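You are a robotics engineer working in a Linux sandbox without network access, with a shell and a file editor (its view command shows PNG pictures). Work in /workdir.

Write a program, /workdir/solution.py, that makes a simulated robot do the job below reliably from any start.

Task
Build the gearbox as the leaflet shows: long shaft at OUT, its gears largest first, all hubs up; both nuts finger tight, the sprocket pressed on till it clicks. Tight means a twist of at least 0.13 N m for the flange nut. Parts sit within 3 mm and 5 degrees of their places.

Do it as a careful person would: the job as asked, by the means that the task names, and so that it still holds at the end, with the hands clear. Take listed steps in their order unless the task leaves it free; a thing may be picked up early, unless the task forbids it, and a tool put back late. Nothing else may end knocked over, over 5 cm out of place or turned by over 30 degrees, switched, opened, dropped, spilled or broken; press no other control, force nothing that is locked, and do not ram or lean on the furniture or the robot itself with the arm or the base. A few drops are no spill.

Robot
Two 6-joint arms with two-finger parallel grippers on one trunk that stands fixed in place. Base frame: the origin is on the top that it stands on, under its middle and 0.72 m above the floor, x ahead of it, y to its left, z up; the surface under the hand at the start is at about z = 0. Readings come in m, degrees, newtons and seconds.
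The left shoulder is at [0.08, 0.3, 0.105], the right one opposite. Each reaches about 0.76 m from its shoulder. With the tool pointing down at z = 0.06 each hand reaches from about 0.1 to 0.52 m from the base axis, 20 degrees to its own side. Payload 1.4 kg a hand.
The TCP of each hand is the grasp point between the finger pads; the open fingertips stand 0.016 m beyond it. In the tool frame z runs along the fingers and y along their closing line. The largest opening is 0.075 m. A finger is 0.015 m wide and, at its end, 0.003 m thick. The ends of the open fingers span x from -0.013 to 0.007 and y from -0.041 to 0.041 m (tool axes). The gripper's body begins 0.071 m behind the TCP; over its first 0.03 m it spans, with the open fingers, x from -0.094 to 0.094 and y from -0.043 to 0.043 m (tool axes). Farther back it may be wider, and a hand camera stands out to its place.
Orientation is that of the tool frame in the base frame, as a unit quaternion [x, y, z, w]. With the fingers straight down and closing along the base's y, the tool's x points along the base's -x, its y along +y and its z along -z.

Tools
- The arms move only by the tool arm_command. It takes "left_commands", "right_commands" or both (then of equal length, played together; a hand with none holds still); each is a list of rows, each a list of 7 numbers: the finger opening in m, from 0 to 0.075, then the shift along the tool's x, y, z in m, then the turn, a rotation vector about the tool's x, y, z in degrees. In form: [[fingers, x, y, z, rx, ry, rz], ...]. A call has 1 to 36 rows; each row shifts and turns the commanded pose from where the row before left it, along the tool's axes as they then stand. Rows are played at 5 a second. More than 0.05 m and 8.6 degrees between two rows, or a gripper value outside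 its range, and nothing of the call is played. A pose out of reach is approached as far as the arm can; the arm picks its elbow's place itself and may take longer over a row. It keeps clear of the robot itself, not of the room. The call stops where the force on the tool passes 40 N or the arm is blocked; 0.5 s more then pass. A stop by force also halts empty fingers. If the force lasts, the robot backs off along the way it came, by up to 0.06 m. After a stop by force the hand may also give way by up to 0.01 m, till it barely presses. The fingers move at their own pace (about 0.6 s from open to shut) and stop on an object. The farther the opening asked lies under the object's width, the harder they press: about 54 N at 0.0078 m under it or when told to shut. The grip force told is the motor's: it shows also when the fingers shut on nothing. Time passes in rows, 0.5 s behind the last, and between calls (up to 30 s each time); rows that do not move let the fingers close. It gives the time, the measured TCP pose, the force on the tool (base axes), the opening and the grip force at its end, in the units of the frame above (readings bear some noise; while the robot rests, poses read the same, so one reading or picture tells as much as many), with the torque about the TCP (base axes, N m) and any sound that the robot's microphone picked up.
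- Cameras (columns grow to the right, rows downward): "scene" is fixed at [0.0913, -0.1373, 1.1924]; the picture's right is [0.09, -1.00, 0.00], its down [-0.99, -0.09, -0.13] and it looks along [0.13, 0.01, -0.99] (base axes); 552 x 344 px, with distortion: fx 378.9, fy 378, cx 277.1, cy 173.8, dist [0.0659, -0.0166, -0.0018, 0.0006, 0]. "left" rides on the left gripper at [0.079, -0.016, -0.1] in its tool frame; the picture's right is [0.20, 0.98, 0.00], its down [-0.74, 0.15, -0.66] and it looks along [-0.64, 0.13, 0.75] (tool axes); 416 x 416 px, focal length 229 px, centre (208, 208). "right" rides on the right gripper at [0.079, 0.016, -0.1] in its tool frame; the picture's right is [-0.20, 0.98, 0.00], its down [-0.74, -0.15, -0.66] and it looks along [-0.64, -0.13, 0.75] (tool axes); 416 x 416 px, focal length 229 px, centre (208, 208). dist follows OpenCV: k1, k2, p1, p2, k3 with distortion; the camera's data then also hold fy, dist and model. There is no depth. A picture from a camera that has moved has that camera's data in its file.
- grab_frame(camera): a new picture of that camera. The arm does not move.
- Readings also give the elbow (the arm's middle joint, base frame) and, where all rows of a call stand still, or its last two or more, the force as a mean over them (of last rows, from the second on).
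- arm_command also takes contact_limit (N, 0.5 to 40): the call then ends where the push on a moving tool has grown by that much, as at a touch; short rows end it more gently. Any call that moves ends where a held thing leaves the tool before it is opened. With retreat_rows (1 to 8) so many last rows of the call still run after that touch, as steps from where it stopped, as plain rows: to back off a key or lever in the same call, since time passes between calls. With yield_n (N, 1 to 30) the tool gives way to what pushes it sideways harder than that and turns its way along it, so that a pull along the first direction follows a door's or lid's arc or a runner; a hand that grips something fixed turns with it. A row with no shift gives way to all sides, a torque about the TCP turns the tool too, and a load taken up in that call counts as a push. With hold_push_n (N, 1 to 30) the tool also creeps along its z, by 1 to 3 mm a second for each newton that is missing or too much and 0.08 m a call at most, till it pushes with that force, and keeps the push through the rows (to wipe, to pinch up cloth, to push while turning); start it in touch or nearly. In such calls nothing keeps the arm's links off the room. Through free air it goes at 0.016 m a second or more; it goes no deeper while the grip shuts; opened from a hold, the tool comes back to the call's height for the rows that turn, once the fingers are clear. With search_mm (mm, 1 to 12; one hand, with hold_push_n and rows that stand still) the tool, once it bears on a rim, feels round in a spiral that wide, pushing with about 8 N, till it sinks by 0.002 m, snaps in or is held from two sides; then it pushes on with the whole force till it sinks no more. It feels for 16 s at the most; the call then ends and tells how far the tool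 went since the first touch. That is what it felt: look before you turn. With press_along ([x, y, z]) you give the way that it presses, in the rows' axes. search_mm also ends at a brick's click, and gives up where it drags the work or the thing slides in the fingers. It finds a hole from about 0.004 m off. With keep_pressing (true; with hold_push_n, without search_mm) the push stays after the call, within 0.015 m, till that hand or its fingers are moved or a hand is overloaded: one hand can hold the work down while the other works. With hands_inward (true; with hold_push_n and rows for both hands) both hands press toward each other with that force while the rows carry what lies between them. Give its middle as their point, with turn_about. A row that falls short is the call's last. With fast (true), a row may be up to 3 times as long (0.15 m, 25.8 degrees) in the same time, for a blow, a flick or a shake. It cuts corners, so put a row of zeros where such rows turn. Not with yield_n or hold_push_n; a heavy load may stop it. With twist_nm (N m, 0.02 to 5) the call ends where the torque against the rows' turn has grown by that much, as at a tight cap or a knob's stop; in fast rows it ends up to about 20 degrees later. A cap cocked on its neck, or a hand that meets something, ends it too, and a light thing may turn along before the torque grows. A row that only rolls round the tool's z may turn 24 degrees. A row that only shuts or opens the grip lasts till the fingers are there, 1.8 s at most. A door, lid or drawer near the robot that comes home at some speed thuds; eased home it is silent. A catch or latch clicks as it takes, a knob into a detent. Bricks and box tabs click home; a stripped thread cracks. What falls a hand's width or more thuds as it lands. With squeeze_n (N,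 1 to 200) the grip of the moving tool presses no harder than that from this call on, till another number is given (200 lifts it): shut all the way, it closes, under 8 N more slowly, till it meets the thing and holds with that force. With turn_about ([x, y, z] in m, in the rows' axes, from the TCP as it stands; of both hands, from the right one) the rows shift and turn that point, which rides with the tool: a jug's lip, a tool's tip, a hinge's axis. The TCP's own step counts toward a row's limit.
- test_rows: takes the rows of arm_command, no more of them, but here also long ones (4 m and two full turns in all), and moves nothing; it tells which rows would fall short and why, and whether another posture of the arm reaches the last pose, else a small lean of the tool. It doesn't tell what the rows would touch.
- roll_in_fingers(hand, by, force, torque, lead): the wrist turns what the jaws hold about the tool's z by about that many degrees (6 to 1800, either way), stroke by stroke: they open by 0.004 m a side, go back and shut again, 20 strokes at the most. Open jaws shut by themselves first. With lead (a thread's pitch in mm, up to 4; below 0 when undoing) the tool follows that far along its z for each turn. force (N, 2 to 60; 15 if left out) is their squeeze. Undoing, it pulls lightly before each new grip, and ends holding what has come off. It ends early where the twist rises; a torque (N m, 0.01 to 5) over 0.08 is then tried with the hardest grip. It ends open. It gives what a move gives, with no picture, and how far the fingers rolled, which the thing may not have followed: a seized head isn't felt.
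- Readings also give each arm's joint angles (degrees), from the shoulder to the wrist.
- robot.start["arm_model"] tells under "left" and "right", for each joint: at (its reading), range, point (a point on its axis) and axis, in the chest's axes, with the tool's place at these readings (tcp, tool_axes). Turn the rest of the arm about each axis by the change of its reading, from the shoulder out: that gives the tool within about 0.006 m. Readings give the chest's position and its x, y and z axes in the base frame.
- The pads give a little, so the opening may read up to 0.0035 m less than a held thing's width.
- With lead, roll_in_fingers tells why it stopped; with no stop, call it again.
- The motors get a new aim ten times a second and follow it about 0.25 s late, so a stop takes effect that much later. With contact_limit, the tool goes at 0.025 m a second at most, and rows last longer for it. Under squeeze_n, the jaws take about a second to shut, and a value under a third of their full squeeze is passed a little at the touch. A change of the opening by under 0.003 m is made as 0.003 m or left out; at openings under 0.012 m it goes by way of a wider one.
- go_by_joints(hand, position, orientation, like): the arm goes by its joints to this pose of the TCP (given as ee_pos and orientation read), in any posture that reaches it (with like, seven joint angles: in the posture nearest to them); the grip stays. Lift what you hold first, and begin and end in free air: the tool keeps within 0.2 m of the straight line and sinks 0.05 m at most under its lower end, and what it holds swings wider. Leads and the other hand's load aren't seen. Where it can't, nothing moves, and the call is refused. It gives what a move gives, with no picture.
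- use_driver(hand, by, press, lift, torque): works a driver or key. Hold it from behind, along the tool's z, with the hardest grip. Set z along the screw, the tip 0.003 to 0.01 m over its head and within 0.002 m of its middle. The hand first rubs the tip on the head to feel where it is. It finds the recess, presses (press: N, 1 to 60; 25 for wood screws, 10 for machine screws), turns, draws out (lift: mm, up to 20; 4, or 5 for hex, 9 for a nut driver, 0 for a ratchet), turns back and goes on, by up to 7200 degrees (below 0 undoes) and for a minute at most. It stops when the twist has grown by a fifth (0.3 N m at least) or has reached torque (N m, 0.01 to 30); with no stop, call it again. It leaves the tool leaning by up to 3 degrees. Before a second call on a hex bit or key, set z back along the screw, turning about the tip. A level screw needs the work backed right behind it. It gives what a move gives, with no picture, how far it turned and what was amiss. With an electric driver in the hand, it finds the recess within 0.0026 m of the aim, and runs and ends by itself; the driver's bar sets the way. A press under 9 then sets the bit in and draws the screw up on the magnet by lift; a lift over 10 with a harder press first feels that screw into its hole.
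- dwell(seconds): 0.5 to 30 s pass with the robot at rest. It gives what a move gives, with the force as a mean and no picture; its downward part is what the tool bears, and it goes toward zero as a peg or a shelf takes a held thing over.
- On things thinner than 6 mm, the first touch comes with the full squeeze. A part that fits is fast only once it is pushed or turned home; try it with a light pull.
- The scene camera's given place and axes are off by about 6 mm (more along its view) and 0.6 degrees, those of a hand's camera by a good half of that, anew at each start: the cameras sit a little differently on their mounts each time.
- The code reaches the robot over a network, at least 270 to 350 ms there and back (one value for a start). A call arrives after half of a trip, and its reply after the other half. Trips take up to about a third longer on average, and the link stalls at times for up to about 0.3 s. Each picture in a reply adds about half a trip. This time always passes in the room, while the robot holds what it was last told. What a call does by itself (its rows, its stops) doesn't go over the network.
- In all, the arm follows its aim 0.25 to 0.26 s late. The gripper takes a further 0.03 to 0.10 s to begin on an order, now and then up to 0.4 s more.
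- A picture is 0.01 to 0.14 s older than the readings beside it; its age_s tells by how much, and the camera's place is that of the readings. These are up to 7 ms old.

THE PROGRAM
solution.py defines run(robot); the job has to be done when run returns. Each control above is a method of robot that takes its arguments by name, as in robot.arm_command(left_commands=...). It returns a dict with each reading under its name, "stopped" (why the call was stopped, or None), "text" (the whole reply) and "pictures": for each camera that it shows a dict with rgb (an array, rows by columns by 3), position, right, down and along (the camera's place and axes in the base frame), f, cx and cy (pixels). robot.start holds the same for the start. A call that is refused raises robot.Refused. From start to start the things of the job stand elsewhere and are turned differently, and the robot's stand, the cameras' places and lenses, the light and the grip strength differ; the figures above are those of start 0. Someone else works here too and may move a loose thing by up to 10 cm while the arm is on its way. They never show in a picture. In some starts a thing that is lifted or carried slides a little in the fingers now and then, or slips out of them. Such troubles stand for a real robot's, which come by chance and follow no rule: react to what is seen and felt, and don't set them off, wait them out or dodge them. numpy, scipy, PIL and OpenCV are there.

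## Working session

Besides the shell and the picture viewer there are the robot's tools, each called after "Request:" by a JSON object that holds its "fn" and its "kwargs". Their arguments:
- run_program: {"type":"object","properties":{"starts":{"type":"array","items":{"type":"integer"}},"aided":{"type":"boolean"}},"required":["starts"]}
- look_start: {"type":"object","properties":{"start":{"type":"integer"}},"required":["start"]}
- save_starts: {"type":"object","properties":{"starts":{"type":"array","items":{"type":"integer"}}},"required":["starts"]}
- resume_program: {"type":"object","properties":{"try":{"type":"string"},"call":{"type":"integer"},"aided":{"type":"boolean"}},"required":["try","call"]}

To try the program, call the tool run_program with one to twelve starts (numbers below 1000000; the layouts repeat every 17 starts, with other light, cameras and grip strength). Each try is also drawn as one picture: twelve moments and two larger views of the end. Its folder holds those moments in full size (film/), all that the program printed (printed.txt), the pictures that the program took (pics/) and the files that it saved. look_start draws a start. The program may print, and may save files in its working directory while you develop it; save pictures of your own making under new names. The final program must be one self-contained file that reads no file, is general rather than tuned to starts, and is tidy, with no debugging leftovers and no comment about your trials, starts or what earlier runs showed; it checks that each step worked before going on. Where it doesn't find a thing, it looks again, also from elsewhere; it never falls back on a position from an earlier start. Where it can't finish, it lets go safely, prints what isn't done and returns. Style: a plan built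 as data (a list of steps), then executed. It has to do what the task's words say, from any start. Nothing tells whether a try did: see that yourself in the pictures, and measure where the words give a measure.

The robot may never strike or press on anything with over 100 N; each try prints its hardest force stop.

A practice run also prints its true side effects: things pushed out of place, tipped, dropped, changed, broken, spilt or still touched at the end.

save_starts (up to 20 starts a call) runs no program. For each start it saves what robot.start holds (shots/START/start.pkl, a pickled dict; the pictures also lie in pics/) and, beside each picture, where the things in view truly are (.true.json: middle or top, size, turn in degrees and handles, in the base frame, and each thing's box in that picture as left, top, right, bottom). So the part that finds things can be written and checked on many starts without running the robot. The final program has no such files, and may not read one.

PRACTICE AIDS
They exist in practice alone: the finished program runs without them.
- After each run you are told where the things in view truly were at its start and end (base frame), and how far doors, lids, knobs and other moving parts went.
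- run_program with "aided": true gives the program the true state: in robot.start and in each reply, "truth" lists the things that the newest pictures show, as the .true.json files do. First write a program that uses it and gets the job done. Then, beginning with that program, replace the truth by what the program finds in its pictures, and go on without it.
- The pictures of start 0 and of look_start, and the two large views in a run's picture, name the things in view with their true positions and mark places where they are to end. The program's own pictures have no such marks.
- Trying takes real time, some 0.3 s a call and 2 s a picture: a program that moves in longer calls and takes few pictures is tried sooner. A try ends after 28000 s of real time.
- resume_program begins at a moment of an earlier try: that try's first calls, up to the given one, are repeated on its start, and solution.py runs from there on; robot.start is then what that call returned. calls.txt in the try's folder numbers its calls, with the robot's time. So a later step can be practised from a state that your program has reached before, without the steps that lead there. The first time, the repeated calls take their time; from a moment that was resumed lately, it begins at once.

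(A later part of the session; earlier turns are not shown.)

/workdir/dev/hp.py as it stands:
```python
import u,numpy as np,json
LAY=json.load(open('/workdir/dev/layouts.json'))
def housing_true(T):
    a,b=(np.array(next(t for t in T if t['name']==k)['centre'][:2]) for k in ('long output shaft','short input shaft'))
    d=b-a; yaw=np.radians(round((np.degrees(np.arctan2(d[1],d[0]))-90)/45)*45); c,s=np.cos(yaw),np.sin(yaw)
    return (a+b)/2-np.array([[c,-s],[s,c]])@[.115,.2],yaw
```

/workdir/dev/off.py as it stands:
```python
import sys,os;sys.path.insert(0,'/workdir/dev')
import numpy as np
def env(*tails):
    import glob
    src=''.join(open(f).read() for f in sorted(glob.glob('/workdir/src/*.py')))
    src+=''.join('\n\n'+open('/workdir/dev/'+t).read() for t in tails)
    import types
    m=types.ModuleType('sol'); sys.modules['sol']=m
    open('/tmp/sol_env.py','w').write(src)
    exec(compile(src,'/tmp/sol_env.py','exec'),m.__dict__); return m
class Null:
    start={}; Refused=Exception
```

```bash
cd /workdir; cat src/h_rescue.py src/i_assembly.py
```

```text
# -------------------------------------------------------------- fallen parts


def holds_on(thing):
    """The tool's poses in a part's own frame, each with a cost and the part's width there.

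    A hub is taken where it is in reach, else the body; a shaft is stood up most easily by its upper end.
    """
    shape = thing.shape
    (_, _, radius, foot, top), hub = shape.solids[0], shape.solids[-1]
    stations = [(max((foot + top) / 2, 3), 0)] + [(top - 30, -12 * DEG)] * shape.slender
    for spin, tilt in itertools.product(ALL_ROUND, np.arange(-180, 180, 4) * DEG):
        if hub[2] < radius and -50 * DEG < tilt < 95 * DEG:
            yield abs(tilt), grasp_pose(thing.kind, 0 * Z, spin, tilt), GRIPS[thing.kind].width
        else:
            axes = tool_axes(spin, tilt)
            yield from ((abs(tilt) + cost, frame(axes, height * MM * Z - axes @ PINCH), 2 * radius * MM) for height, cost in stations)


def squeeze_cost(gap):
    return 60 * max(4 * MM - gap, 0) + 250 * max(-gap, 0) if gap > -4 * MM else np.inf


class Rescuer(Handler):
    """Picks up a part that lies any way up."""

    def fallen_grasp(self, thing):
        """The arm, hold and opening that point the fingers most nearly toward the part's foot; in a tight spot they may brush past."""
        solids = np.vstack([self.solids(thing), np.c_[carry(self.housing.pose, SEATS_AND_RIBS[:, :3] * [1, 1, 0])[:, :2], SEATS_AND_RIBS[:, 2:]]])
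        options, best, least = [], None, np.inf
        for cost, hold, width in holds_on(thing):
            pose = thing.pose @ hold
            options += [(cost + abs(pose[2, 1]) + self.misgiving(arm, thing.position, yaw_of(pose)) / 6 + 0.05 * (arm is not self.arm),
                         arm, pose, width) for arm in self.arms if pose[2, 2] < -0.55 and abs(pose[2, 1]) < 0.55]
        for cost, arm, pose, width in sorted(options, key=lambda option: option[0]):
            for spare, lift in itertools.product((WIDE_SPARE, CLOSE_FIT, 5 * MM), (0, 2.5 * MM)) if cost < least and arm.slack(pose) > 0 else ():
                opening = min(width + spare, OPEN)
                hull = hull_balls(arm.side, opening)
                rise = max(shortfall(pose, hull), lift)
                raised, price = shifted(pose, rise * Z), cost + 50 * rise + 20 * (WIDE_SPARE - spare)
                if rise < 3.5 * MM and price + squeeze_cost(self.clearance(arm, raised, hull, solids)) < least:
                    price += squeeze_cost(self.room_behind(arm, raised, hull, solids))
                    if price < least:
                        best, least = (arm, inverse(thing.pose) @ raised, opening), price
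        return best

    def pick_fallen(self, thing):
        """Takes the part; gives the arm that holds it."""
        grasp = self.fallen_grasp(thing)
        if not grasp:
            self.misplace(thing)
            raise Trouble(f"found no way to take the fallen {thing.kind}")
        arm, hold, opening = grasp
        axes, hull = (thing.pose @ hold)[:3, :3], hull_balls(arm.side, opening)

        def goal(distance=0.0):
            pose = frame(axes, carry(thing.pose @ hold, PINCH) - axes @ PINCH)
            return backed(shifted(pose, shortfall(pose, hull) * Z), distance)

        self.park(self.other(arm))
        self.failures.append((arm, thing.position, yaw_of(goal())))
        arm.opening = opening
        self.travel(arm, goal(WAY_OUT[-1]))
        self.confirm(arm, thing, hidden=True)
        arm.settle(goal(0.03), 1.5 * MM, 2)
        self.confirm(arm, thing, hidden=True)
        arm.settle(goal(), 1.2 * MM, 5)
        self.shut_on(arm, thing, lambda width: width > EMPTY)
        self.failures.pop()
        seen = inverse(arm.pose) @ thing.pose
        axes = tool_axes(0, tilt_against(seen)).T
        thing.put(arm, frame(axes, thing.shape.middle(seen) * [1, 0, 1] - axes[:, 2] * thing.shape.tall / 2), sigmas_of(3, 3, 1.5, 1.5))
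        return arm


# ------------------------------------------------------------------ assembly

IN, OUT = SEAT_Y, -SEAT_Y
SHAFT_FOOT, GEAR_FOOT, SPROCKET_FOOT, NUT_FOOT = 14, 31, 123.5, 121.5
SLIDE = sigmas_of(1.5, 1.5, 0.7, 1.0)
NUT_SWING = GRIPS["nut"].width + 12 * MM
THREAD_START, PITCH, STROKE, FINGER_TIGHT = 130, 1.5, 60 * DEG, 0.25


def tip_pose(point, yaw, tilt):
    """The tool's pose with the tips of the shut fingers on a point."""
    axes = tool_axes(yaw, tilt)
    return frame(axes, point + (TIP_BEYOND * np.cos(tilt) + TIP_HALF * np.sin(tilt)) * Z - axes @ PINCH)


class Builder(Rescuer):
    """Fits the parts, with the arm that stands nearer to the housing."""

    grasp = None

    def place(self, y, z):
        return carry(self.housing.pose, np.array([0, y, z]) * MM)

    def height(self, thing):
        return (thing.position[2] - self.housing.position[2]) / MM

    def frontal(self, y, z, rise=0.02, sunk=0.0):
        """A berth between the posts, which the tool reaches from the front."""
        return Berth(self.place(y, z), rise, self.ahead + np.arange(-45, 46, 7.5) * DEG, CLOSE_FIT, sunk)

    # ----- moves that the steps share

    def take(self, part, berth):
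        self.grasp = self.fetch(part, self.arm, berth)

    def held(self, y, z, turned=0.0):
        """The tool's pose that has the held part's foot at this place of the housing."""
        return self.holding(self.arm, self.place(y, z), self.grasp.yaw + turned)

    def over(self, y, z):
        return lambda rise: self.held(y, z + rise / MM)

    def over_shaft(self, shaft):
        return lambda rise: self.holding(self.arm, carry(shaft.pose, (shaft.shape.tall + 1.5 * MM) * Z) + rise * Z, self.grasp.yaw)

    def shaft_at(self, y):
        return self.named("long shaft" if y == OUT else "short shaft")

    def check_hold(self, *others):
        """Looks how the part now sits in the fingers."""
        part = self.arm.held
        for doubt in (1, 3):
            self.belief.loosen(part.slot, doubt * GRIPS[part.kind].doubt(SLIDE))
            if self.look(self.arm, part, *others)[0]:
                return
        raise Trouble(f"the {part.kind} is not in the fingers as it was taken")

    def line_up(self, held_at, *others):
        """Brings the held part just over its hole or pin; held_at(rise) is the tool's pose that high over it."""
        for _ in range(3):
            self.arm.settle(held_at(5 * MM), 0.8 * MM, 3)
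            if not self.look(self.arm, self.arm.held, *others)[0]:
                self.check_hold(*others)
            if length((self.arm.held.position - (held_at(0) @ self.arm.held.local)[:3, 3])[:2]) < 0.7 * MM:
                break

    def approach(self, held_at, *others, over=0.018):
        arm = self.arm
        self.travel(arm, arm.lifted(held_at(0), held_at(over)[2, 3]))
        self.check_hold(*others)
        self.line_up(held_at, *others)

    def push(self, poses, step=2 * MM):
        """Aims through these poses, which the soft arm follows as far as it can; gives the held part's height."""
        self.arm.follow(poses, step, 2)
        return self.height(self.arm.held)

    def enter(self, held_at, *others, depth=2.5 * MM):
        """Starts the held part that deep into its hole or onto its pin, feeling round if it lands on the rim."""
        def entered(poses, step):
            self.push(poses, step)
            return self.arm.held.position[2] < (held_at(-depth) @ self.arm.held.local)[2, 3]

        for _ in range(3):
            low = held_at(-depth - 5.5 * MM)
            spirals = ([shifted(low, radius * MM * level(1.05 * turns)) for turns, radius in enumerate(np.linspace(*radii, 19))]
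                       for radii in ((1, 4.5), (4.5, 7.5)))
            if entered([held_at(-depth - 4.5 * MM)], 2 * MM) or any(entered(spiral + [low], 0.01) for spiral in spirals):
                return
            self.arm.follow([held_at(9 * MM)])
            self.check_hold(*others)
            self.line_up(held_at, *others)
        raise Trouble(f"the {self.arm.held.kind} does not go in")

    def release(self, y, z, sigmas, rise=0.03):
        """Eases off, opens and draws back."""
        arm = self.arm
        arm.follow([shifted(arm.pose, -MM * Z)])
        own = heading(arm.held.pose[:3, 0]) - self.ahead
        self.let_go(arm, self.housing, upright(np.array([0, y, z]) * MM, own), sigmas)
        arm.follow([arm.lifted(arm.pose, arm.pose[2, 3] + rise * share) for share in (0.5, 1)], 0.015)

    def lies_home(self, part, y, z, sigmas, within):
        """Looks whether the part lies level at its place, from a second side if need be."""
        home = upright(np.array([0, y, z]) * MM, heading(part.local[:3, 0]))
        for stop in (None, (0.07, 0), (0.04, 30), (0.04, -30)):
            if stop is None or self.stand_before(self.arm, *stop):
                part.put(self.housing, home, sigmas)
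                if self.look(self.arm, part)[0] and self.height(part) > z - 6:
                    break
        else:
            part.known = False
            raise Trouble(f"the {part.kind} is not at its place")
        if self.height(part) > z + within or lean_of(part.local) > 3.5 * DEG:
            return False
        part.put(self.housing, upright(home[:3, 3], heading(part.local[:3, 0])), sigmas_of(0.5, 2, 0.3, 0.3))
        return True

    def reach_in(self, pose):
        """Goes to a pose in the gearbox: straight from nearby, else from above."""
        if length((self.arm.pose - pose)[:2, 3]) > 0.035:
            self.travel(self.arm, self.arm.lifted(pose, pose[2, 3] + 0.02))
        self.arm.settle(pose, 1.2 * MM, 4)

    def grip_again(self, part, y):
        self.arm.opening = GRIPS[part.kind].width + CLOSE_FIT
        self.reach_in(grasp_pose(part.kind, self.place(y, self.height(part)), self.grasp.yaw, self.grasp.tilt))
        self.close_on(self.arm, part)

    def press(self, point, depth):
        """Presses on a point with the tips of the shut fingers."""
        arm, pose = self.arm, tip_pose(point, self.grasp.yaw, self.grasp.tilt)
        arm.opening = 0.0
        self.reach_in(shifted(pose, 0.008 * Z))
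        arm.follow([shifted(pose, -depth * Z)], 3 * MM, 2)
        arm.follow([arm.lifted(pose, pose[2, 3] + rise) for rise in (0.012, 0.03)], 0.015)
        arm.set_opening(0.045)

    # ----- the steps: each part is first fitted, then checked and brought fully home

    def fit_bearing(self, bearing, y, z):
        self.take(bearing, self.frontal(y, 21, sunk=0.008))
        self.approach(self.over(y, SEAT_TOP))
        self.enter(self.over(y, SEAT_TOP), depth=1.5 * MM)
        self.push([self.held(y, SEAT_TOP - 11)])
        self.release(y, z, sigmas_of(5, 0, 0.4, 2))

    def level_bearing(self, bearing, y, z):
        for _ in range(6):
            if self.lies_home(bearing, y, z, sigmas_of(5, 0, 0.4, 2), 1.7):
                return
            self.press(self.place(y, z + BEARING_TALL + 2) + 13.5 * MM * level(heading(-bearing.pose[:3, 2])), 10 * MM)
        raise Trouble("the bearing does not lie flat in its seat")

    def fit_shaft(self, shaft, y, z):
        self.take(shaft, self.frontal(y, z))
        self.arm.follow([shifted(self.arm.pose, max(0.028 - shaft.position[2], 0) * Z)], 4 * MM)
        self.approach(self.over(y, SEAT_FLOOR + BEARING_TALL))
        self.enter(self.over(y, SEAT_FLOOR + BEARING_TALL))
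        for sway in (0, 1, 2):
            home = self.held(y, z - 5.5)
            rocking = [twisted(home, np.r_[sway * DEG * level(angle), 0, 0, 0]) for angle in range(7 * bool(sway))]
            if self.push(rocking + [home]) < z + 3:
                return self.release(y, z, sigmas_of(0.5, 0, 0.3, 0.3), 0.07)
        raise Trouble(f"the {shaft.kind} does not go down into its bearing")

    def check_shaft(self, shaft, y, z):
        for _ in range(3):
            if self.lies_home(shaft, y, z, sigmas_of(1, 0, 0.4, 2), 2.5):
                return
            self.press(carry(shaft.pose, shaft.shape.tall * Z), 12 * MM)
        raise Trouble(f"the {shaft.kind} does not stand fully down in its bearing")

    def gear_berth(self, y, z):
        """The gear at IN comes first and may slide down the last bit; its partner at OUT is led into mesh."""
        low = z + 6 if y == OUT else max(z + 6, 72)
        return self.frontal(y, low, self.shaft_at(y).shape.tall + (SHAFT_FOOT + 8 - low) * MM)

    def fit_gear(self, gear, y, z):
        shaft = self.shaft_at(y)
        self.take(gear, self.gear_berth(y, z))
        self.belief.loosen(shaft.slot, sigmas_of(0.3, 0, 0, 0))
        self.approach(self.over_shaft(shaft), shaft, over=0.03)
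        self.enter(self.over_shaft(shaft), shaft)
        self.lower_gear(gear, y, z)

    def lower_gear(self, gear, y, z):
        """Pushes the gear down and lets go; where tooth meets tooth, lifts it and turns it by part of a tooth."""
        hull, solids = hull_balls(self.arm.side, GRIPS[gear.kind].width + CLOSE_FIT), self.solids(gear)
        low, tooth, last = self.gear_berth(y, z).foot[2] / MM, 2 * np.pi / gear.shape.teeth, 0
        while low > z + 7 and self.clearance(self.arm, self.held(y, low - 6), hull, solids) > 2 * MM:
            low -= 2
        self.arm.follow([self.held(y, low + 10)], 0.01, 0)
        for turned in np.array([0, 1 / 3, -1 / 3, 1 / 6, -1 / 6]) * tooth:
            lifting = [self.held(y, low + 9, last), self.held(y, low + 9, turned)] if turned else []
            if self.push(lifting + [self.held(y, low - 6, turned)], 4 * MM) < low + 0.5:
                break
            last = turned
        self.release(y, z, sigmas_of(2, 0, 0.6, 4))

    def mesh_gear(self, gear, y, z):
        for _ in range(3):
            if self.lies_home(gear, y, z, sigmas_of(2, 0, 0.6, 4), 3.5):
                return
            self.grip_again(gear, y)
            self.lower_gear(gear, y, z)
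        raise Trouble(f"the {gear.kind} does not come down to its place")

    def fit_bridge(self, bridge, y, z):
        arm, mouth = self.arm, SHAFT_FOOT + self.shaft_at(OUT).shape.tall / MM + 1.5
        self.take(bridge, Berth(self.place(y, z), 0.012, self.ahead + np.array([-90, 90]) * DEG, CLOSE_FIT, tilts=(0, 32 * DEG)))
        half_turns = round((heading(bridge.pose[:3, 0]) - yaw_of(arm.pose) + self.grasp.yaw - self.ahead) / np.pi)

        def held_at(rise):
            """Lengthwise over the studs, rolled about its length as far as the wrist needs up there."""
            along = level(self.ahead + np.pi / 2)
            goal = upright(self.place(y, mouth) + rise * Z, self.ahead + np.pi * half_turns)
            poses = [twisted(goal, np.r_[-along * roll, 0, 0, 0]) @ inverse(bridge.local) for roll in np.arange(0, 20, 0.5) * DEG]
            return next((pose for pose in poses if arm.slack(pose) > 1.5 * DEG), poses[-1])

        self.approach(held_at, over=0.016)
        self.enter(held_at)
        for sway in (0, 1, 2):
            home = held_at((z - mouth - 5) * MM)
            rocking = [shifted(home, sway * MM * level(angle)) for angle in range(7 * bool(sway))]
            if self.push([held_at(-depth * MM) for depth in (12, 18, 24) if not sway] + rocking + [home], 3 * MM) < z + 2:
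                break
        self.release(y, z, sigmas_of(1, 0.5, 0.6, 3), 0.02)

    def level_bridge(self, bridge, y, z):
        for _ in range(4):
            if self.lies_home(bridge, y, z, sigmas_of(1, 0.5, 0.6, 3), 2.5):
                return
            high = max((carry(bridge.pose, [0, end * 0.057, bridge.shape.tall]) for end in (1, -1)), key=lambda point: point[2])
            self.press(high, 12 * MM)
        raise Trouble("the bridge does not lie on the posts")

    def fit_nut(self, nut, y, z):
        """Sets the nut on its stud and gives it a first turn."""
        outward = heading(self.place(y, z) - self.arm.foot)
        self.take(nut, Berth(self.place(y, z + 4), 0.02, np.array([outward]), CLOSE_FIT, tilts=(12 * DEG, 28 * DEG)))
        self.approach(self.over(y, STUD_TOP))
        self.enter(self.over(y, STUD_TOP), depth=5 * MM)
        self.push([self.held(y, THREAD_START - 3, -turned) for turned in np.linspace(0, STROKE, 9)], 0.04)
        self.check_hold()
        if self.height(nut) > THREAD_START + 1.5:
            raise Trouble("the nut does not go onto its thread")
        own = heading(nut.pose[:3, 0]) - self.ahead
        self.let_go(self.arm, self.housing, upright(np.array([0, y, THREAD_START - 0.5]) * MM, own), sigmas_of(1, 3, 0.5, 1), NUT_SWING)

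    def stroke(self, nut, y, height):
        """Swings back, grips and turns; tells whether it had the nut, how far it turned and whether the twist ended it."""
        arm, middle = self.arm, self.grasp.yaw

        def arc(first, last, sink):
            yaws = np.linspace(first, last, 2 + int(abs(last - first) / (8 * DEG)))[1:]
            return [grasp_pose("nut", self.place(y, height - sink), yaw, self.grasp.tilt) for yaw in yaws]

        first = middle + STROKE + wrap(heading(nut.pose[:3, 0]) + np.pi / 2 - middle + 15 * DEG, 60 * DEG) - 15 * DEG
        rows = arm.rows(arc(middle + wrap(yaw_of(arm.pose) - middle), first, 0), 0.04) + arm.still()
        arm.opening = 0.0
        arm.play(rows + arm.still())
        gripped, before = abs(arm.width - GRIPS["nut"].width + MM) < 2 * MM, yaw_of(arm.pose)
        stop = arm.play(arm.rows(arc(first, middle - STROKE, 1), 0.04) + arm.still(), twist_nm=FINGER_TIGHT)
        turned = wrap(before - yaw_of(arm.pose))
        arm.opening = NUT_SWING
        arm.play(arm.still())
        height = max(height - PITCH * turned / (2 * np.pi), NUT_FOOT - 1)
        nut.put(self.housing, upright(np.array([0, y, height]) * MM, before - turned + np.pi / 2 - self.ahead),
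                sigmas_of(1, 4 if gripped else 30, 0.5, 1))
        return gripped, turned, bool(stop)

    def tighten_nut(self, nut, y, z):
        """Turns the nut on, stroke by stroke, until two strokes running end early at the twist of finger tight."""
        arm, tight, missed = self.arm, 0, 0
        if length((arm.pose - nut.pose)[:2, 3]) > 0.02 or arm.pose[2, 3] > nut.position[2] + 0.035:
            arm.opening = NUT_SWING
            self.reach_in(grasp_pose("nut", nut.position, self.grasp.yaw, self.grasp.tilt))
        for count in range(45):
            gripped, turned, stopped = self.stroke(nut, y, self.height(nut))
            if stopped or not gripped or count % 4 == 0:
                missed = 0 if self.look(arm, nut)[0] or gripped else missed + 1
            if missed == 2:
                nut.known = False
                raise Trouble("the nut is not on its stud")
            tight = tight + 1 if stopped and gripped and self.height(nut) < z + 2 and (not tight or turned < 30 * DEG) else 0
            if tight == 2:
                return arm.follow([arm.lifted(arm.pose, arm.pose[2, 3] + 0.03)], 0.015)
        raise Trouble("the nut does not come tight")

    def fit_sprocket(self, sprocket, y, z):
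        shaft, outward = self.shaft_at(y), heading(self.place(y, z) - self.arm.foot)
        self.take(sprocket, Berth(self.place(y, z), 0.03, outward + np.arange(-30, 31, 15) * DEG, CLOSE_FIT))
        self.approach(self.over_shaft(shaft))
        self.arm.heard.clear()
        self.enter(self.over_shaft(shaft), depth=5 * MM)
        self.press_sprocket(y, z)

    def press_sprocket(self, y, z):
        """Presses the held sprocket straight down, ever harder, until it clicks; then lets go."""
        arm = self.arm
        self.push([self.held(y, z - 4)], 3 * MM)
        seated = self.held(y, self.height(arm.held))
        for force in range(8, 46, 4):
            if arm.heard or arm.force[2] > 36 or arm.play(arm.rows([arm.linkage.pushing(seated, -force * Z)], 3 * MM) + arm.still(2)):
                break
        arm.follow([seated], 6 * MM)
        self.release(y, z, sigmas_of(1, 3, 0.5, 2))

    def click_sprocket(self, sprocket, y, z):
        for _ in range(3):
            if self.lies_home(sprocket, y, z, sigmas_of(1, 3, 0.5, 2), 4) and self.arm.heard:
                return
            self.grip_again(sprocket, y)
            self.press_sprocket(y, z)
        raise Trouble("the sprocket does not click")
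```

```bash
cd /workdir/dev; cat common.py trace.py ed.py st.py build.py sum.py fk.sh; cat t45.py; ls
```

```text
# ---------------- dev helpers
import pickle, os, sys, time
np.set_printoptions(precision=2, suppress=True, linewidth=170)
KIND = {'ball bearing': 'bearing', 'short input shaft': 'short shaft', 'long output shaft': 'long shaft', 'bearing bridge': 'bridge', 'flange nut': 'nut', 'drive sprocket': 'sprocket'}
def kind_of(n): return KIND.get(n, n.replace('-hubbed', ''))
class Tap:
    """counts calls and logs replies"""
    def __init__(s, robot, n=0):
        s.r = robot; s.start = robot.start; s.Refused = robot.Refused; s.n = n; s.truth = robot.start.get('truth'); s.f = open('replies.txt', 'a')
    def __getattr__(s, k):
        if k.startswith('__'): raise AttributeError(k)
        def call(**a):
            rep = getattr(s.r, k)(**a); s.n += 1
            if 'truth' in rep: s.truth = rep['truth']
            opts = {x: (y if 'commands' not in x else len(y)) for x, y in a.items()}
            s.f.write(f"{s.n} {k} {opts} " + str({x: y for x, y in rep.items() if x not in ('text', 'pictures', 'truth', 'chest position', 'chest axes') and 'elbow' not in x and (x.split('_')[0] not in SIDES or any(x.split('_')[0] in str(z) for z in (*a, *[v for v in a.values() if isinstance(v, str)])))}) + '\n'); s.f.flush()
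            return rep
        return call
    def __getstate__(s): return {'n': s.n}
    def __setstate__(s, d): s.__dict__.update(d)
def by_truth(room, truth):
    T = {}
    for t in truth: T.setdefault(kind_of(t['name']), []).append(t)
    a, b = (np.array(T[k][0]['centre']) * [1, 1, 0] for k in ('long shaft', 'short shaft'))
    yaw = round((heading(b - a) / DEG - 90) / 45) * 45 * DEG
    room.rack.put(None, upright((a + b) / 2, yaw), sigmas_of(.05, 1, 2, .2))
    h = (a + b) / 2 - turn(yaw * Z) @ [.115, .2, 0]
    room.housing.put(None, upright(h, yaw), sigmas_of(.02, .5, 2, .1))
    room.leaflet.put(None, upright(h + .185 * level(yaw), yaw), sigmas_of(.1, 5, 30, 1))
    for th in room.things[3:]:
        t = T[th.kind].pop()
        th.put(None, upright([*t['centre'][:2], t['foot_top_z'][0]], (t['yaw'] - (90 if th.kind == 'bridge' else 0)) * DEG), sigmas_of(.3, 30 if th.kind in ('nut', 'sprocket') else 2 if th.kind == 'bridge' else 0, 2, .3))
SHOTS = []
_pic, _sight = Room.picture, Room.sight
def pic2(s, arm):
    v = _pic(s, arm); SHOTS.append(dict(n=s.robot.n, side=arm.side, seen=[])); return v
def sight2(s, arm, view, thing, *a):
    r = _sight(s, arm, view, thing, *a)
    SHOTS[-1]['seen'].append((s.things.index(thing), r))
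    SHOTS[-1].update(cam=arm.camera.pose, tool=arm.pose, told=arm.told, width=arm.width, errors=arm.errors.copy(), held=arm.held and s.things.index(arm.held),
                     poses=[t.pose if t.known else None for t in s.things], truth=s.robot.truth)
    return r
Room.picture, Room.sight = pic2, sight2
def save(job, tag):
    class P(pickle.Pickler):
        def persistent_id(s, o):
            if isinstance(o, Shape): return ('shape', next(k for k, v in SHAPES.items() if v is o))
            if isinstance(o, Tap): return ('robot', '')
            if isinstance(o, type) and o.__name__ in globals() and globals()[o.__name__] is o and o.__module__ == Room.__module__: return ('class', o.__name__)
    P(open(f'state_{job.robot.n}_{tag}.pkl', 'wb')).dump(job)
    pickle.dump(SHOTS, open('shots.pkl', 'wb'))
def load(robot, path):
    tap = Tap(robot, int(os.path.basename(path).split('_')[1]))
    class U(pickle.Unpickler):
        def persistent_load(s, p): return SHAPES[p[1]] if p[0] == 'shape' else tap if p[0] == 'robot' else globals()[p[1]]
    return U(open(path, 'rb')).load()
def mm(v): return (np.asarray(v) * 1e3).round(1)
def tw(t): return np.r_[t[:3] / DEG, t[3:] / MM].round(1)
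# ---------------- dev trace
_log = open('log.txt', 'a', buffering=1)
def log(*a): print(*a, file=_log)
def rel(room, th): return tw(twist_between(np.eye(4), inverse(room.housing.pose) @ th.pose))
def tr(room, th):
    c = [t for t in room.robot.truth or [] if kind_of(t['name']) == th.kind]
    t = min(c, key=lambda t: length(np.array(t['centre']) - th.position), default=None)
    return t and f"true {mm(t['centre'][:2])} z{mm(t['foot_top_z'])} tilt {t['tilt']} yaw {t['yaw']}" or ''
def traced(cls, name, show):
    fn = getattr(cls, name)
    def wrap_(s, *a, **k):
        try: r = fn(s, *a, **k)
        except Trouble as e:
            if not getattr(e, 'logged', 0): log('   !!', s.robot.n, name, e); e.logged = 1
            raise
        log(f'  {s.robot.n} {name}', show(s, r, *a)); return r
    setattr(cls, name, wrap_)
def sounds(arm): return {k[:40]: str(v)[:90] for k, v in arm.reply.items() if k not in ('t', 'stopped', 'text', 'pictures', 'truth', 'stops so far', 'arm_model') and k.split('_')[0] not in SIDES and 'chest' not in k and 'joints allow' not in k} or ''
traced(Room, 'look', lambda s, r, arm, *th: f"{arm.side[0]}{len(SHOTS)} {r} " + (f"{th[0].kind} {rel(s, th[0])} at {mm(th[0].position)} {tr(s, th[0])}" if th else ''))
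traced(Handler, 'close_on', lambda s, r, arm, th: f"{arm.side} {th.kind} w {mm(arm.width)} tilt {np.arccos(min(1, -arm.pose[2, 2])) / DEG:.0f} yaw {yaw_of(arm.pose) / DEG:.0f} at {mm(th.position)}")
traced(Handler, "put_down", lambda s, r, arm, place, pitch=0, *a: f"{mm(place[:3, 3])} yaw {heading(place[:3, 0]) / DEG:.0f} pitch {pitch / DEG:.0f} tilt {np.arccos(min(1, -arm.pose[2, 2])) / DEG:.0f}")
traced(Rescuer, "pick_fallen", lambda s, r, th: f"{r.side} {th.kind} w {mm(r.width)} lean {lean_of(th.pose) / DEG:.0f} alpha {tilt_against(th.local) / DEG:.0f} at {mm(th.shape.middle(th.pose))} {tr(s, th)}")
traced(Scout, "inspect", lambda s, r, th, p: f"{th.kind} at {mm(p)} -> {th.known} fallen {th.fallen} lean {lean_of(th.pose) / DEG:.0f} {mm(th.shape.middle(th.pose))} {tr(s, th)}")
traced(Builder, 'push', lambda s, r, poses, *a: f"aim {mm((poses[-1] @ s.arm.held.local)[2, 3])} got {rel(s, s.arm.held)} F {s.arm.force}")
traced(Builder, 'press', lambda s, r, p, *a: f"{mm(p - s.housing.position)}")
traced(Builder, 'lies_home', lambda s, r, *a: r)
traced(Builder, 'stroke', lambda s, r, nut, y, h: f"{r[0]} turned {r[1] / DEG:.0f} stop {r[2]} h {h:.1f} T {s.arm.reply[s.arm.side + '_torque']}")
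traced(Scout, 'adopt', lambda s, r, arm, th, pose: f"{th.kind} {s.seen.get(th)} {mm(pose[:2, 3])}")
traced(Handler, 'slide_attitude', lambda s, r, arm, th, end: r and f"{mm(th.position)} -> {mm(end)} {(np.array(r) / [DEG, DEG, DEG, MM]).round()}")
_push = Linkage.pushing
_play = Arm.play
def play2(s, rows, **o):
    r = _play(s, rows, **o)
    if rows and (sounds(s) or r and 'twist' not in r or s.held and s.held.kind == 'sprocket' and s.force[2] > 5): log('   ~~', s.robot.n, sounds(s), str(r)[:70], mm(s.pose[:3, 3]), s.force, s.held and tw(twist_between(np.eye(4), s.held.pose))[:2])
    return r
Arm.play = play2
_carry, _run, _init = Job.carry_out, run, Job.__init__
def carry2(s, step):
    save(s, str(len(s.fitted))); log('==', step, s.arm.reply['t'], 'call', s.robot.n); _carry(s, step)
Job.carry_out = carry2
_print = print
def print(*a, **k):
    if 'file' not in k: _print('PRINT', *a, file=_log); a = [str(x)[:150] for x in a]
    _print(*a, **k)
def run(robot):
    try: _run(Tap(robot))
    finally: pickle.dump(SHOTS, open('shots.pkl', 'wb'))
def sub(f,a,b,n=1):
    import glob
    f=glob.glob('/workdir/src/'+f+'*')[0]; s=open(f).read(); assert s.count(a)>=1,(f,a); assert n==0 or s.count(a)==n,(f,a,s.count(a)); open(f,'w').write(s.replace(a,b))
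def cut(f,a,b,new):
    """replaces from a up to (not including) b"""
    import glob
    f=glob.glob('/workdir/src/'+f+'*')[0]; s=open(f).read(); assert s.count(a)==1,(f,a,s.count(a)); i=s.index(a); j=s.index(b,i+1) if b else len(s); open(f,'w').write(s[:i]+new+s[j:])
"""loads a state of a run offline and puts poses of a picture in"""
from sh import *
import u
M=env('common.py'); globals().update({k:v for k,v in vars(M).items() if not k.startswith('__')})
def state(run,shot=None):
    S=shots(run); n=S[shot-1]['n'] if shot else 1e9
    fs=[f for f in glob.glob(f'/workdir/runs/{run}/state_*') if int(os.path.basename(f).split('_')[1])<=n]
    job=load(Null(),max(fs,key=lambda f:int(os.path.basename(f).split('_')[1])))
    if shot:
        s=S[shot-1]
        for t,p in zip(job.things,s['poses']):
            t.known=p is not None
            if t.known: t.parent,t.local=None,p
    return job
import glob,sys
src=''.join(open(f).read() for f in sorted(glob.glob('/workdir/src/*.py')))
open('/workdir/dev/core.py','w').write(src)
out=src+''.join('\n\n'+open('/workdir/dev/'+t).read() for t in sys.argv[1:])
open('/workdir/solution.py','w').write(out)
"""sum.py RUN : one block a start"""
import sys,glob,re,os
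for d in sorted(glob.glob('/workdir/runs/%s_*'%sys.argv[1]),key=lambda d:int(d.split('start')[1])):
    if not os.path.exists(d+'/log.txt'): print(d,'no log'); continue
    L=open(d+'/log.txt').read().split('\n'); st=[l for l in L if l.startswith('==')]; n=int(d.split('start')[1])
    print('#',os.path.basename(d),'L%d'%(n%17),'steps',len(st),'survey',st and st[0].split()[-3],'last',st and ' '.join(st[-1].split()[-3:]))
    cur='';seen=0
    for l in L:
        if l.startswith('=='): cur=l[3:].split(' on the')[0][:18]
        if l.startswith('   !!') or l.startswith('   ~~') and ('heard' in l or 'None' not in l) or l.startswith('PRINT') and ('Not done' in l or 'built' in l):
            seen+=1
            if seen<=int((sys.argv+[9])[2]) or l.startswith('PRINT'): print('  ',cur,'|',re.sub(r'\s+',' ',l)[:150])
#!/bin/bash
cd /workdir/dev; export OMP_NUM_THREADS=1 OPENBLAS_NUM_THREADS=1; (timeout 550 python fake.py "range(0,17,2)" $1 > /tmp/f0.txt 2>&1 & timeout 550 python fake.py "range(1,17,2)" $1 > /tmp/f1.txt 2>&1; wait); cat /tmp/f0.txt /tmp/f1.txt
from st import *
run='032_start60'; S=shots(run); job=state(run,40); spot=np.array([.202,.186,0])
for k,s in enumerate(S[:30]):
    v=viewof(s)
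    if not v.shows(v.project(spot[None]+.01*Z))[0] or length(v.eye-spot)>.5: continue
    job.view=v; job.housing.local=s['poses'][0]; oh=Overhead(v,v.aim,.26,.002); out=[]
    for kind in ('nut','large yellow gear','small yellow gear','sprocket'):
        for vote,pose in candidates([oh],SHAPES[kind],8):
            if length(pose[:3,3]-spot)<.025: out.append(f"{kind} v{vote:.2f} p{v.paint_match(SHAPES[kind],pose):.2f} t{v.teeth_match(SHAPES[kind],pose) if SHAPES[kind].teeth else 0:.2f} L{job.likeness(SHAPES[kind],pose,vote):.2f}")
    print(k+1,s['n'],s['side'],int(length(v.eye-spot)*1e3),v.project(spot[None]).round(),out)
V.pkl
ba.py
ba_005_start8_left.pkl
base0.py
base1.py
bias.py
bias2.py
build.py
common.py
core.py
d005.pkl
dims.py
ed.py
ev.py
evd.py
evh.py
evs.py
fake.py
ffit.py
fk.sh
gB.pkl
gauged.pkl
gauged2.pkl
gfit.py
gfit2.py
gfit3.py
hfit.py
hp.py
kin0.py
layouts.json
log.txt
m2.py
m3.py
meas.py
off.py
rect.py
rep.sh
rp.py
sh.py
st.py
sum.py
t1.py
t10.py
t11.py
t12.py
t13.py
t14.py
t15.py
t16.py
t17.py
t18.py
t19.py
t2.py
t20.py
t21.py
t22.py
t23.py
t24.py
t25.py
t26.py
t27.py
t28.py
t29.py
t3.pkl
t3.py
t30.py
t31.py
t32.py
t33.py
t34.py
t35.py
t36.py
t37.py
t38.py
t39.py
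t4.py
t40.py
t41.py
t42.py
t43.py
t44.py
t45.py
t5.py
t6.py
t7.py
t8.py
t9.py
trace.py
u.py
x1.py
x10.py
x11.py
x12.py
x13.py
x14.py
x15.py
x16.py
x17.py
x18.py
x2.py
x3.py
x4.py
x5.py
x6.py
x7.py
x8.py
x9.py
xh.py
xs.py
```

```bash
cd /workdir/dev; cat bias.py; echo ------; cat bias2.py; echo -----; cat fake.py; echo ----; cat sh.py; cat rp.py
```

```text
"""believed minus true place of the held part, in the housing frame, near the housing"""
from sh import *
import hp,collections
from evd import kind_of
for run in sys.argv[1:]:
    T=hp.LAY[str(int(run.split('start')[1])%17)]; H,y=hp.housing_true(T); Ht=upright([*H,0],y); out=collections.defaultdict(list)
    for s in pickle.load(open('/workdir/runs/'+run+'/shots.pkl','rb')):
        k=s.get('held')
        if not k or not dict(s['seen']).get(k): continue
        b=inverse(s['poses'][0])@s['poses'][k]
        if abs(b[0,3])>.01 or abs(b[1,3])>.1: continue
        c=[carry(inverse(Ht),t['centre']) for t in s['truth'] or [] if kind_of(t['name'])==KINDS[k]]
        mid=carry(b,[0,0,{'long shaft':.064,'short shaft':.053,'sprocket':.0075}.get(KINDS[k],SHAPES[KINDS[k]].tall/2)])
        if c: e=min((mid-x for x in c),key=length); out[KINDS[k]].append(e*1e3)
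    print(run,' | '.join('%s %s'%(''.join(w[0] for w in k.split()) if ' ' in k else k[:4],' '.join('%.1f'%x for x in np.mean(v,0))) for k,v in out.items()))
------
"""single-picture error of held part against housing, for model variants"""
from sh import *
import hp,collections
from evd import kind_of
M=sys.modules['sol']
RUNS='019_start8 019_start1 019_start11 019_start14 019_start3 016_start1 016_start11 015_start4 015_start15 015_start25'.split()
def cases(run,most=3):
    T=hp.LAY[str(int(run.split('start')[1])%17)]; H,y=hp.housing_true(T); Ht=upright([*H,0],y); n=collections.Counter()
    for i,s in enumerate(shots(run)):
        k=s.get('held')
        if not k or not dict(s['seen']).get(k): continue
        b=inverse(s['poses'][0])@s['poses'][k]
        if abs(b[0,3])>.004 or abs(b[1,3])>.1 or n[k]>=most: continue
        c=[carry(inverse(Ht),t['centre']) for t in s['truth'] or [] if kind_of(t['name'])==KINDS[k]]
        h={'long shaft':.064,'short shaft':.053,'sprocket':.0075}.get(KINDS[k],SHAPES[KINDS[k]].tall/2)
        if c: n[k]+=1; yield i,s,k,h,min(c,key=lambda x:length(x-carry(b,h*Z)))
def group(k): return 'shaft' if 'shaft' in k else k.split()[1] if 'gear' in k else k
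def evaluate(runs=RUNS,show=False,only=None):
    out=collections.defaultdict(list)
    for run in runs:
        E=collections.defaultdict(list)
        for i,s,k,h,x in cases(run):
            if only and group(KINDS[k]) not in only: continue
            v=viewof(s); m=Outline(v,M.SHAPES['housing'],s['poses'][0],solids_of(s,0)).match(np.diag(sigmas_of(.4,.4,2,2)**2))
            p=Outline(v,M.SHAPES[KINDS[k]],s['poses'][k],solids_of(s,k)).match(np.diag(sigmas_of(.5,1,3,3)**2))
            if not m or not p: continue
            Hp=twisted(s['poses'][0],m.twist); d=carry(Hp,x)-v.eye; d/=length(d)
            e=carry(twisted(s['poses'][k],p.twist),h*Z)-carry(Hp,x); E[group(KINDS[k])].append([e@d*1e3,length(e-d*(e@d))*1e3,m.share,p.share])
        for g,v in E.items(): out[g].append(np.mean(v,0))
    for g,v in out.items():
        v=np.array(v); print('  %-8s depth %s rms %.1f across %.1f hshare %.2f pshare %.2f'%(g,' '.join('%4.1f'%x for x in v[:,0]),np.sqrt((v[:,0]**2).mean()),v[:,1].mean(),v[:,2].min(),v[:,3].mean()))
if __name__=='__main__':
    for t in sys.argv[1:]: M.GLINT_TRUST=float(t); print(t); evaluate()
-----
"""kinematic stand-in for the robot: checks the planner on all layouts"""
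from off import *
import u, time, hp
os.makedirs('/tmp/fk',exist_ok=True); os.chdir('/tmp/fk'); M=env('common.py'); globals().update({k:v for k,v in vars(M).items() if not k.startswith('__')})
class Fake:
    Refused=RuntimeError
    def __init__(s,i):
        s.start=u.start(i); s.t=0; s.n=0; s.truth=hp.LAY[str(i)]
        s.L={k:Linkage(s.start,k) for k in SIDES}
        s.P={k:frame(Rotation.from_quat(s.start[k+'_orientation']).as_matrix(),s.start[k+'_ee_pos']) for k in SIDES}
    def arm_command(s,**a):
        side='left' if 'left_commands' in a else 'right'; rows=a[side+'_commands']; stop=None
        for r in rows:
            p=s.P[side]@frame(turn(np.array(r[4:])*DEG),r[1:4]); s.t+=.2
            if s.L[side].slack(s.L[side].solve(p))<-.5*DEG: stop='out of reach %s'%(s.L[side].solve(p)/DEG).round(); break
            s.P[side]=p
        s.t+=.9; s.n+=1; p=s.P[side]
        return {'stopped':stop,side+'_width':rows[-1][0] or s.w,side+'_orientation':Rotation.from_matrix(p[:3,:3]).as_quat(),side+'_ee_pos':p[:3,3],side+'_contact_force':[0,0,0],side+'_torque':[0,0,0],'heard':'click'}
def setup(i,seed):
    rb=Fake(i); rb.w=0; room=Job(rb); by_truth(room,rb.truth); rng=np.random.default_rng(seed)
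    for a in room.arms:
        if seed: a.errors[0]=rng.normal(0,2.8,6)*DEG; a.correct(np.zeros(24))
        room.draw_in(a,.2); room.choose_rest(a)
    return rb,room
def trial(i,seed):
    rb,room=setup(i,seed); picks=[]
    def look(arm,*th): rb.t+=.4; return [True]*len(th)
    room.look=look; M.log=lambda *a:0; M.rel=M.tr=M.sounds=lambda *a:0
    co=room.close_on
    def close(arm,th): rb.w=GRIPS[th.kind].width; g=room.leeway(arm,arm.pose); picks.append('%s%d'%(arm.side[0],round(np.arctan2(arm.pose[2,0],-arm.pose[2,2])/DEG))+('(%d)'%(g*1e3) if g<.02 else '')); co(arm,th)
    room.close_on=close; sa=room.slide_attitude
    def att(arm,th,end):
        r=sa(arm,th,end)
        if r: picks.append('<%s %s>%s %s>'%(arm.side[0],mm(th.position[:2]).round(),mm(end[:2]).round(),(np.array(r)/[DEG,DEG,DEG,MM]).round()))
        return r
    room.slide_attitude=att
    out=[]; t0=time.process_time()
    for st in PLAN:
        th=room.choose(st.kind); picks.clear()
        try: st.fit(room,th,st.y,st.z); out.append('+'.join(picks))
        except Trouble as e:
            out.append('[%s %s: %s]'%(st.kind,mm(th.position[:2]),str(e)[-45:]))
            for a in room.arms: a.held=None
            for a in room.arms:
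                p=rb.P[a.side]=room.rests[a]; a.read(p); a.aim=p
        th.put(room.housing,upright(np.array([0,st.y,st.z])*MM),sigmas_of(1,1,1,1)); room.fitted.append(th)
    print(i,seed,'t=%d cpu=%d'%(rb.t,time.process_time()-t0),' '.join(out),flush=True)
if __name__=='__main__':
    for i in eval(sys.argv[1]): trial(i,int(sys.argv[2]) and int(sys.argv[2])*100+i)
----
"""sh.py run:idx[:thing] ... -> mosaic of hand pictures with overlays"""
from off import *
import u,pickle,glob,cv2
os.chdir('/tmp'); globals().update({k:v for k,v in vars(env()).items() if not k.startswith('__')})
_c={}
def shots(run):
    if run not in _c:
        d='/workdir/runs/'+run
        S=pickle.load(open(d+'/shots.pkl','rb'))
        fs=sorted([f for f in glob.glob(d+'/pics/*.png') if 'scene' not in f and '/000_' not in f],key=lambda f:int(os.path.basename(f).split('_')[0]))
        assert len(fs)==len(S),(len(fs),len(S))
        for s,f in zip(S,fs): s['file']=f
        _c[run]=S
    return _c[run]
def viewof(s):
    p=u.loadpic(s['file']); v=View(p); v.pose=s['cam']; v.hide_gripper(s['tool'],s['width']); v.rgb=p['rgb']; return v
def solids_of(s,*but):
    out=[]
    for k,p in enumerate(s['poses']):
        if p is None or k in but: continue
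        t=Thing(Belief(),KINDS[k]); t.local=p; out.append(t.solids())
    return np.vstack(out)
def draw(s,ks,half=60,scale=4,poses=None,lines=True):
    v=viewof(s); poses=poses or s['poses']
    c=np.int32(v.project(carry(poses[ks[0]],[0,0,SHAPES[KINDS[ks[0]]].tall/2 if SHAPES[KINDS[ks[0]]].solids else 0]))) if half<208 else np.array([208,208])
    c=np.clip(c,half,416-half); o=c-half
    im=cv2.resize(v.rgb[o[1]:o[1]+2*half,o[0]:o[0]+2*half],None,fx=scale,fy=scale,interpolation=cv2.INTER_CUBIC)
    im=np.uint8(255*(im/255.)**.8)
    if lines:
      for k in ks:
        px=Outline(v,SHAPES[KINDS[k]].lying if lean_of(poses[k])>.35 else SHAPES[KINDS[k]],poses[k],solids_of(s,k)).lay(np.zeros(6))[0]
        for p in px: cv2.circle(im,tuple(np.int32((p-o)*scale)),1,(0,255,255) if k else (255,0,255),-1)
    return im
if __name__=='__main__':
    n,half,scale=int(sys.argv[1]),int(sys.argv[2]),float(sys.argv[3]); ims=[]
    for a in sys.argv[4:]:
        run,i,*k=a.split(':'); s=shots(run)[int(i)-1]
        ks=[int(x) for x in k if x!='n'] or [x for x,_ in s['seen'][1:2]]+[0]
        ims.append(draw(s,ks,half,scale,lines='n' not in k))
    u.mosaic(ims,n)
"""rp.py RUN a b : short replies"""
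import sys,re,ast
for l in open(f'/workdir/runs/{sys.argv[1]}/replies.txt'):
    n=int(l.split()[0])
    if int(sys.argv[2])<=n<=int(sys.argv[3]):
        k=l.split()[1]; i=l.index('} {'); o=l[l.index('{'):i+1]; d=eval(l[i+2:].replace('array','list'))
        out=[f"{x.replace('left_','l').replace('right_','r')}={y}" for x,y in d.items() if any(w in x for w in ('ee_pos','contact_force','width','grasp_force','angles')) or x=='stopped' and y]
        print(n,k[:4],o.replace('_commands',''),' '.join(out).replace('contact_force','F').replace('grasp_force','g').replace('joint angles','q').replace(', ',' ')[:190])
```

```bash
cd /workdir/dev; sed -i "s/    v=viewof(s)/    if 'cam' not in s: continue\n    v=viewof(s)/" t45.py; timeout 500 python t45.py; timeout 200 python bias2.py | tail -30
```

```text
8 19 right 393 [[326. 145.]] ['nut v0.57 p1.00 t0.00 L0.18', 'nut v0.51 p0.00 t0.00 L0.00', 'nut v0.51 p0.00 t0.00 L0.00', 'large yellow gear v0.61 p0.20 t1.00 L0.00', 'small yellow gear v0.39 p0.20 t0.00 L0.00', 'sprocket v0.32 p1.00 t0.00 L0.04']
9 21 right 397 [[299. 154.]] ['nut v0.63 p0.97 t0.00 L0.20', 'nut v0.48 p0.00 t0.00 L0.00', 'large yellow gear v0.50 p0.17 t1.00 L0.00', 'small yellow gear v0.31 p0.17 t0.00 L0.00', 'small yellow gear v0.28 p0.00 t0.71 L0.00', 'sprocket v0.36 p0.98 t0.00 L0.04']
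10 23 right 369 [[389.  54.]] ['nut v0.59 p1.00 t0.00 L0.11', 'nut v0.53 p0.00 t0.00 L0.00', 'nut v0.50 p0.00 t0.00 L0.00', 'large yellow gear v0.69 p0.69 t1.00 L0.29', 'small yellow gear v0.50 p0.69 t0.00 L0.00', 'small yellow gear v0.26 p0.00 t1.00 L0.00', 'small yellow gear v0.24 p0.00 t1.00 L0.00', 'sprocket v0.33 p1.00 t0.00 L0.03']
11 26 right 422 [[355. 129.]] ['nut v0.62 p1.00 t0.00 L0.19', 'large yellow gear v0.59 p0.62 t1.00 L0.30', 'small yellow gear v0.37 p0.62 t0.05 L0.00', 'small yellow gear v0.29 p0.00 t0.76 L0.00', 'small yellow gear v0.26 p0.00 t0.80 L0.00', 'sprocket v0.40 p0.99 t0.00 L0.04']
19 49 right 327 [[131.  60.]] ['nut v0.54 p0.00 t0.00 L0.00', 'nut v0.51 p1.00 t0.00 L0.06', 'large yellow gear v0.84 p0.83 t1.00 L0.83', 'large yellow gear v0.21 p0.00 t0.80 L0.00', 'large yellow gear v0.19 p0.00 t0.89 L0.00', 'small yellow gear v0.51 p0.76 t0.00 L0.00', 'small yellow gear v0.20 p0.00 t1.00 L0.00', 'small yellow gear v0.19 p0.00 t0.55 L0.00', 'small yellow gear v0.19 p0.00 t0.42 L0.00', 'sprocket v0.33 p1.00 t0.00 L0.01']
20 51 right 490 [[247. 254.]] ['nut v0.67 p0.99 t0.00 L0.24', 'large yellow gear v0.36 p0.08 t0.82 L0.00', 'sprocket v0.41 p0.94 t0.00 L0.06']
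24 64 left 327 [[154. 157.]] ['nut v0.52 p0.47 t0.00 L0.04', 'large yellow gear v0.83 p0.98 t1.00 L0.60', 'large yellow gear v0.18 p0.00 t0.34 L0.00', 'small yellow gear v0.46 p0.98 t0.00 L0.00', 'small yellow gear v0.24 p0.00 t0.98 L0.00', 'small yellow gear v0.22 p0.00 t1.00 L0.00']
```

```bash
cd /workdir; grep -m3 grab_frame runs/032_start54/replies.txt | cut -c1-600; grep -m2 arm_command runs/032_start54/replies.txt | cut -c1-900; ls -t dev/t4*.py | head -5; cat dev/t44.py; cat dev/t43.py
```

```text
4 grab_frame {'camera': 'left'} {'stopped': None, 'taken': ''}
8 grab_frame {'camera': 'left'} {'stopped': None, 'taken': ''}
10 grab_frame {'camera': 'left'} {'stopped': None, 'taken': ''}
1 arm_command {'left_commands': 13} {'stopped': None, 't': 3.3, 'left_ee_pos': [0.227, 0.2705, 0.1929], 'left_orientation': [0.086, 0.992, -0.008, 0.089], 'left_contact_force': [2.2, 0.4, 1.2], 'left_torque': [-0.02, -0.01, 0.0], 'left_width': 0.075, 'left_grasp_force': 0.0, 'left_joint angles': [10.0, -19.4, 0.0, 104.0, 85.3, 90.0, 0.2], "left joints allow a turn about the tool's z of": [90.0, -90.0]}
2 arm_command {'right_commands': 12} {'stopped': None, 't': 6.6, 'right_ee_pos': [0.226, -0.2711, 0.1911], 'right_orientation': [-0.083, 0.993, 0.009, 0.083], 'right_contact_force': [0.7, -1.1, 1.0], 'right_torque': [-0.02, 0.03, -0.01], 'right_width': 0.075, 'right_grasp_force': 0.1, 'right_joint angles': [9.7, -19.2, 0.0, 104.2, 85.4, 89.8, 0.1], "right joints allow a turn about the tool's z of": [100.0, -100.0]}
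dev/t45.py
dev/t44.py
dev/t43.py
dev/t42.py
dev/t41.py
from st import *
import ast,re
for run,side in (('032_start54','left'),('021_start17','right'),('032_start58','left'),('032_start52','right')):
    S=pickle.load(open(f'/workdir/runs/{run}/shots.pkl','rb')); R={int(l.split()[0]):l for l in open(f'/workdir/runs/{run}/replies.txt')}
    A=[];B=[]
    for s in S:
        if s['side']!=side or 'told' not in s: continue
        l=R.get(s['n']-1,''); m=re.search(s['side']+r"_ee_pos': (\[.*?\]).*?_orientation': (\[.*?\])",l)
        if not m: continue
        T=frame(Rotation.from_quat(ast.literal_eval(m[2])).as_matrix(),ast.literal_eval(m[1]))
        A.append(tw(twist_between(np.eye(4),inverse(T)@s['told']))); B.append(tw(twist_between(T,s['told'])))
    A,B=np.array(A),np.array(B); print(run,len(A),'tool',np.median(A,0),1.48*np.median(abs(A-np.median(A,0)),0),'base',np.median(B,0),1.48*np.median(abs(B-np.median(B,0)),0))
for k in range(17):
    st=pickle.load(open(f'/workdir/shots/{k}/start.pkl','rb')); o=[]
    for side in SIDES:
        T=frame(Rotation.from_quat(st[side+'_orientation']).as_matrix(),st[side+'_ee_pos']); m=inverse(T)@View(st['pictures'][side]).told; o.append(mm(m[:3,3]))
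    print(k,*o)
print()
for run,side in [('032_start54','left'),('021_start17','right'),('032_start58','right'),('032_start52','right'),('032_start60','left'),('032_start59','left')]:
    S=pickle.load(open(f'/workdir/runs/{run}/shots.pkl','rb')); R={int(l.split()[0]):l for l in open(f'/workdir/runs/{run}/replies.txt')}
    M=[];y=[]
    for s in S:
        if s['side']!=side or 'told' not in s: continue
        l=R.get(s['n']-1,''); m=re.search(s['side']+r"_ee_pos': (\[.*?\]).*?_orientation': (\[.*?\])",l)
        if not m: continue
        T=frame(Rotation.from_quat(ast.literal_eval(m[2])).as_matrix(),ast.literal_eval(m[1]))
        M.append(np.c_[np.eye(3),T[:3,:3]]); y.append((s['told']-T)[:3,3]*1e3)
    M,y=np.vstack(M),np.hstack(y); w=np.ones(len(y))
    for _ in range(5):
        x=np.linalg.solve(M.T@(M*w[:,None])+.01*np.eye(6),M.T@(w*y)); r=y-M@x; w=1/(1+(r/.3)**2)
    print(run,'base',x[:3],'tool',x[3:],'res',np.percentile(abs(r),[50,80,95,99]))
from st import *
import ast,re
for run in sys.argv[1:]:
    try: S=shots(run)
    except Exception as e: S=pickle.load(open(f'/workdir/runs/{run}/shots.pkl','rb'))
    R={}
    for l in open(f'/workdir/runs/{run}/replies.txt'):
        n=int(l.split()[0]); R[n]=l
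    out={'left':[],'right':[]}
    for s in S:
        if 'told' not in s: continue
        l=R.get(s['n']-1,''); m=re.search(s['side']+r"_ee_pos': (\[.*?\]).*?_orientation': (\[.*?\])",l)
        if not m: continue
        T=frame(Rotation.from_quat(ast.literal_eval(m[2])).as_matrix(),ast.literal_eval(m[1]))
        out[s['side']].append(tw(twist_between(np.eye(4),inverse(T)@s['told'])))
    print(run,*[(np.median(v,0),np.percentile(abs(np.array(v)-np.median(v,0)),80,axis=0).max()) for v in out.values() if v])
```

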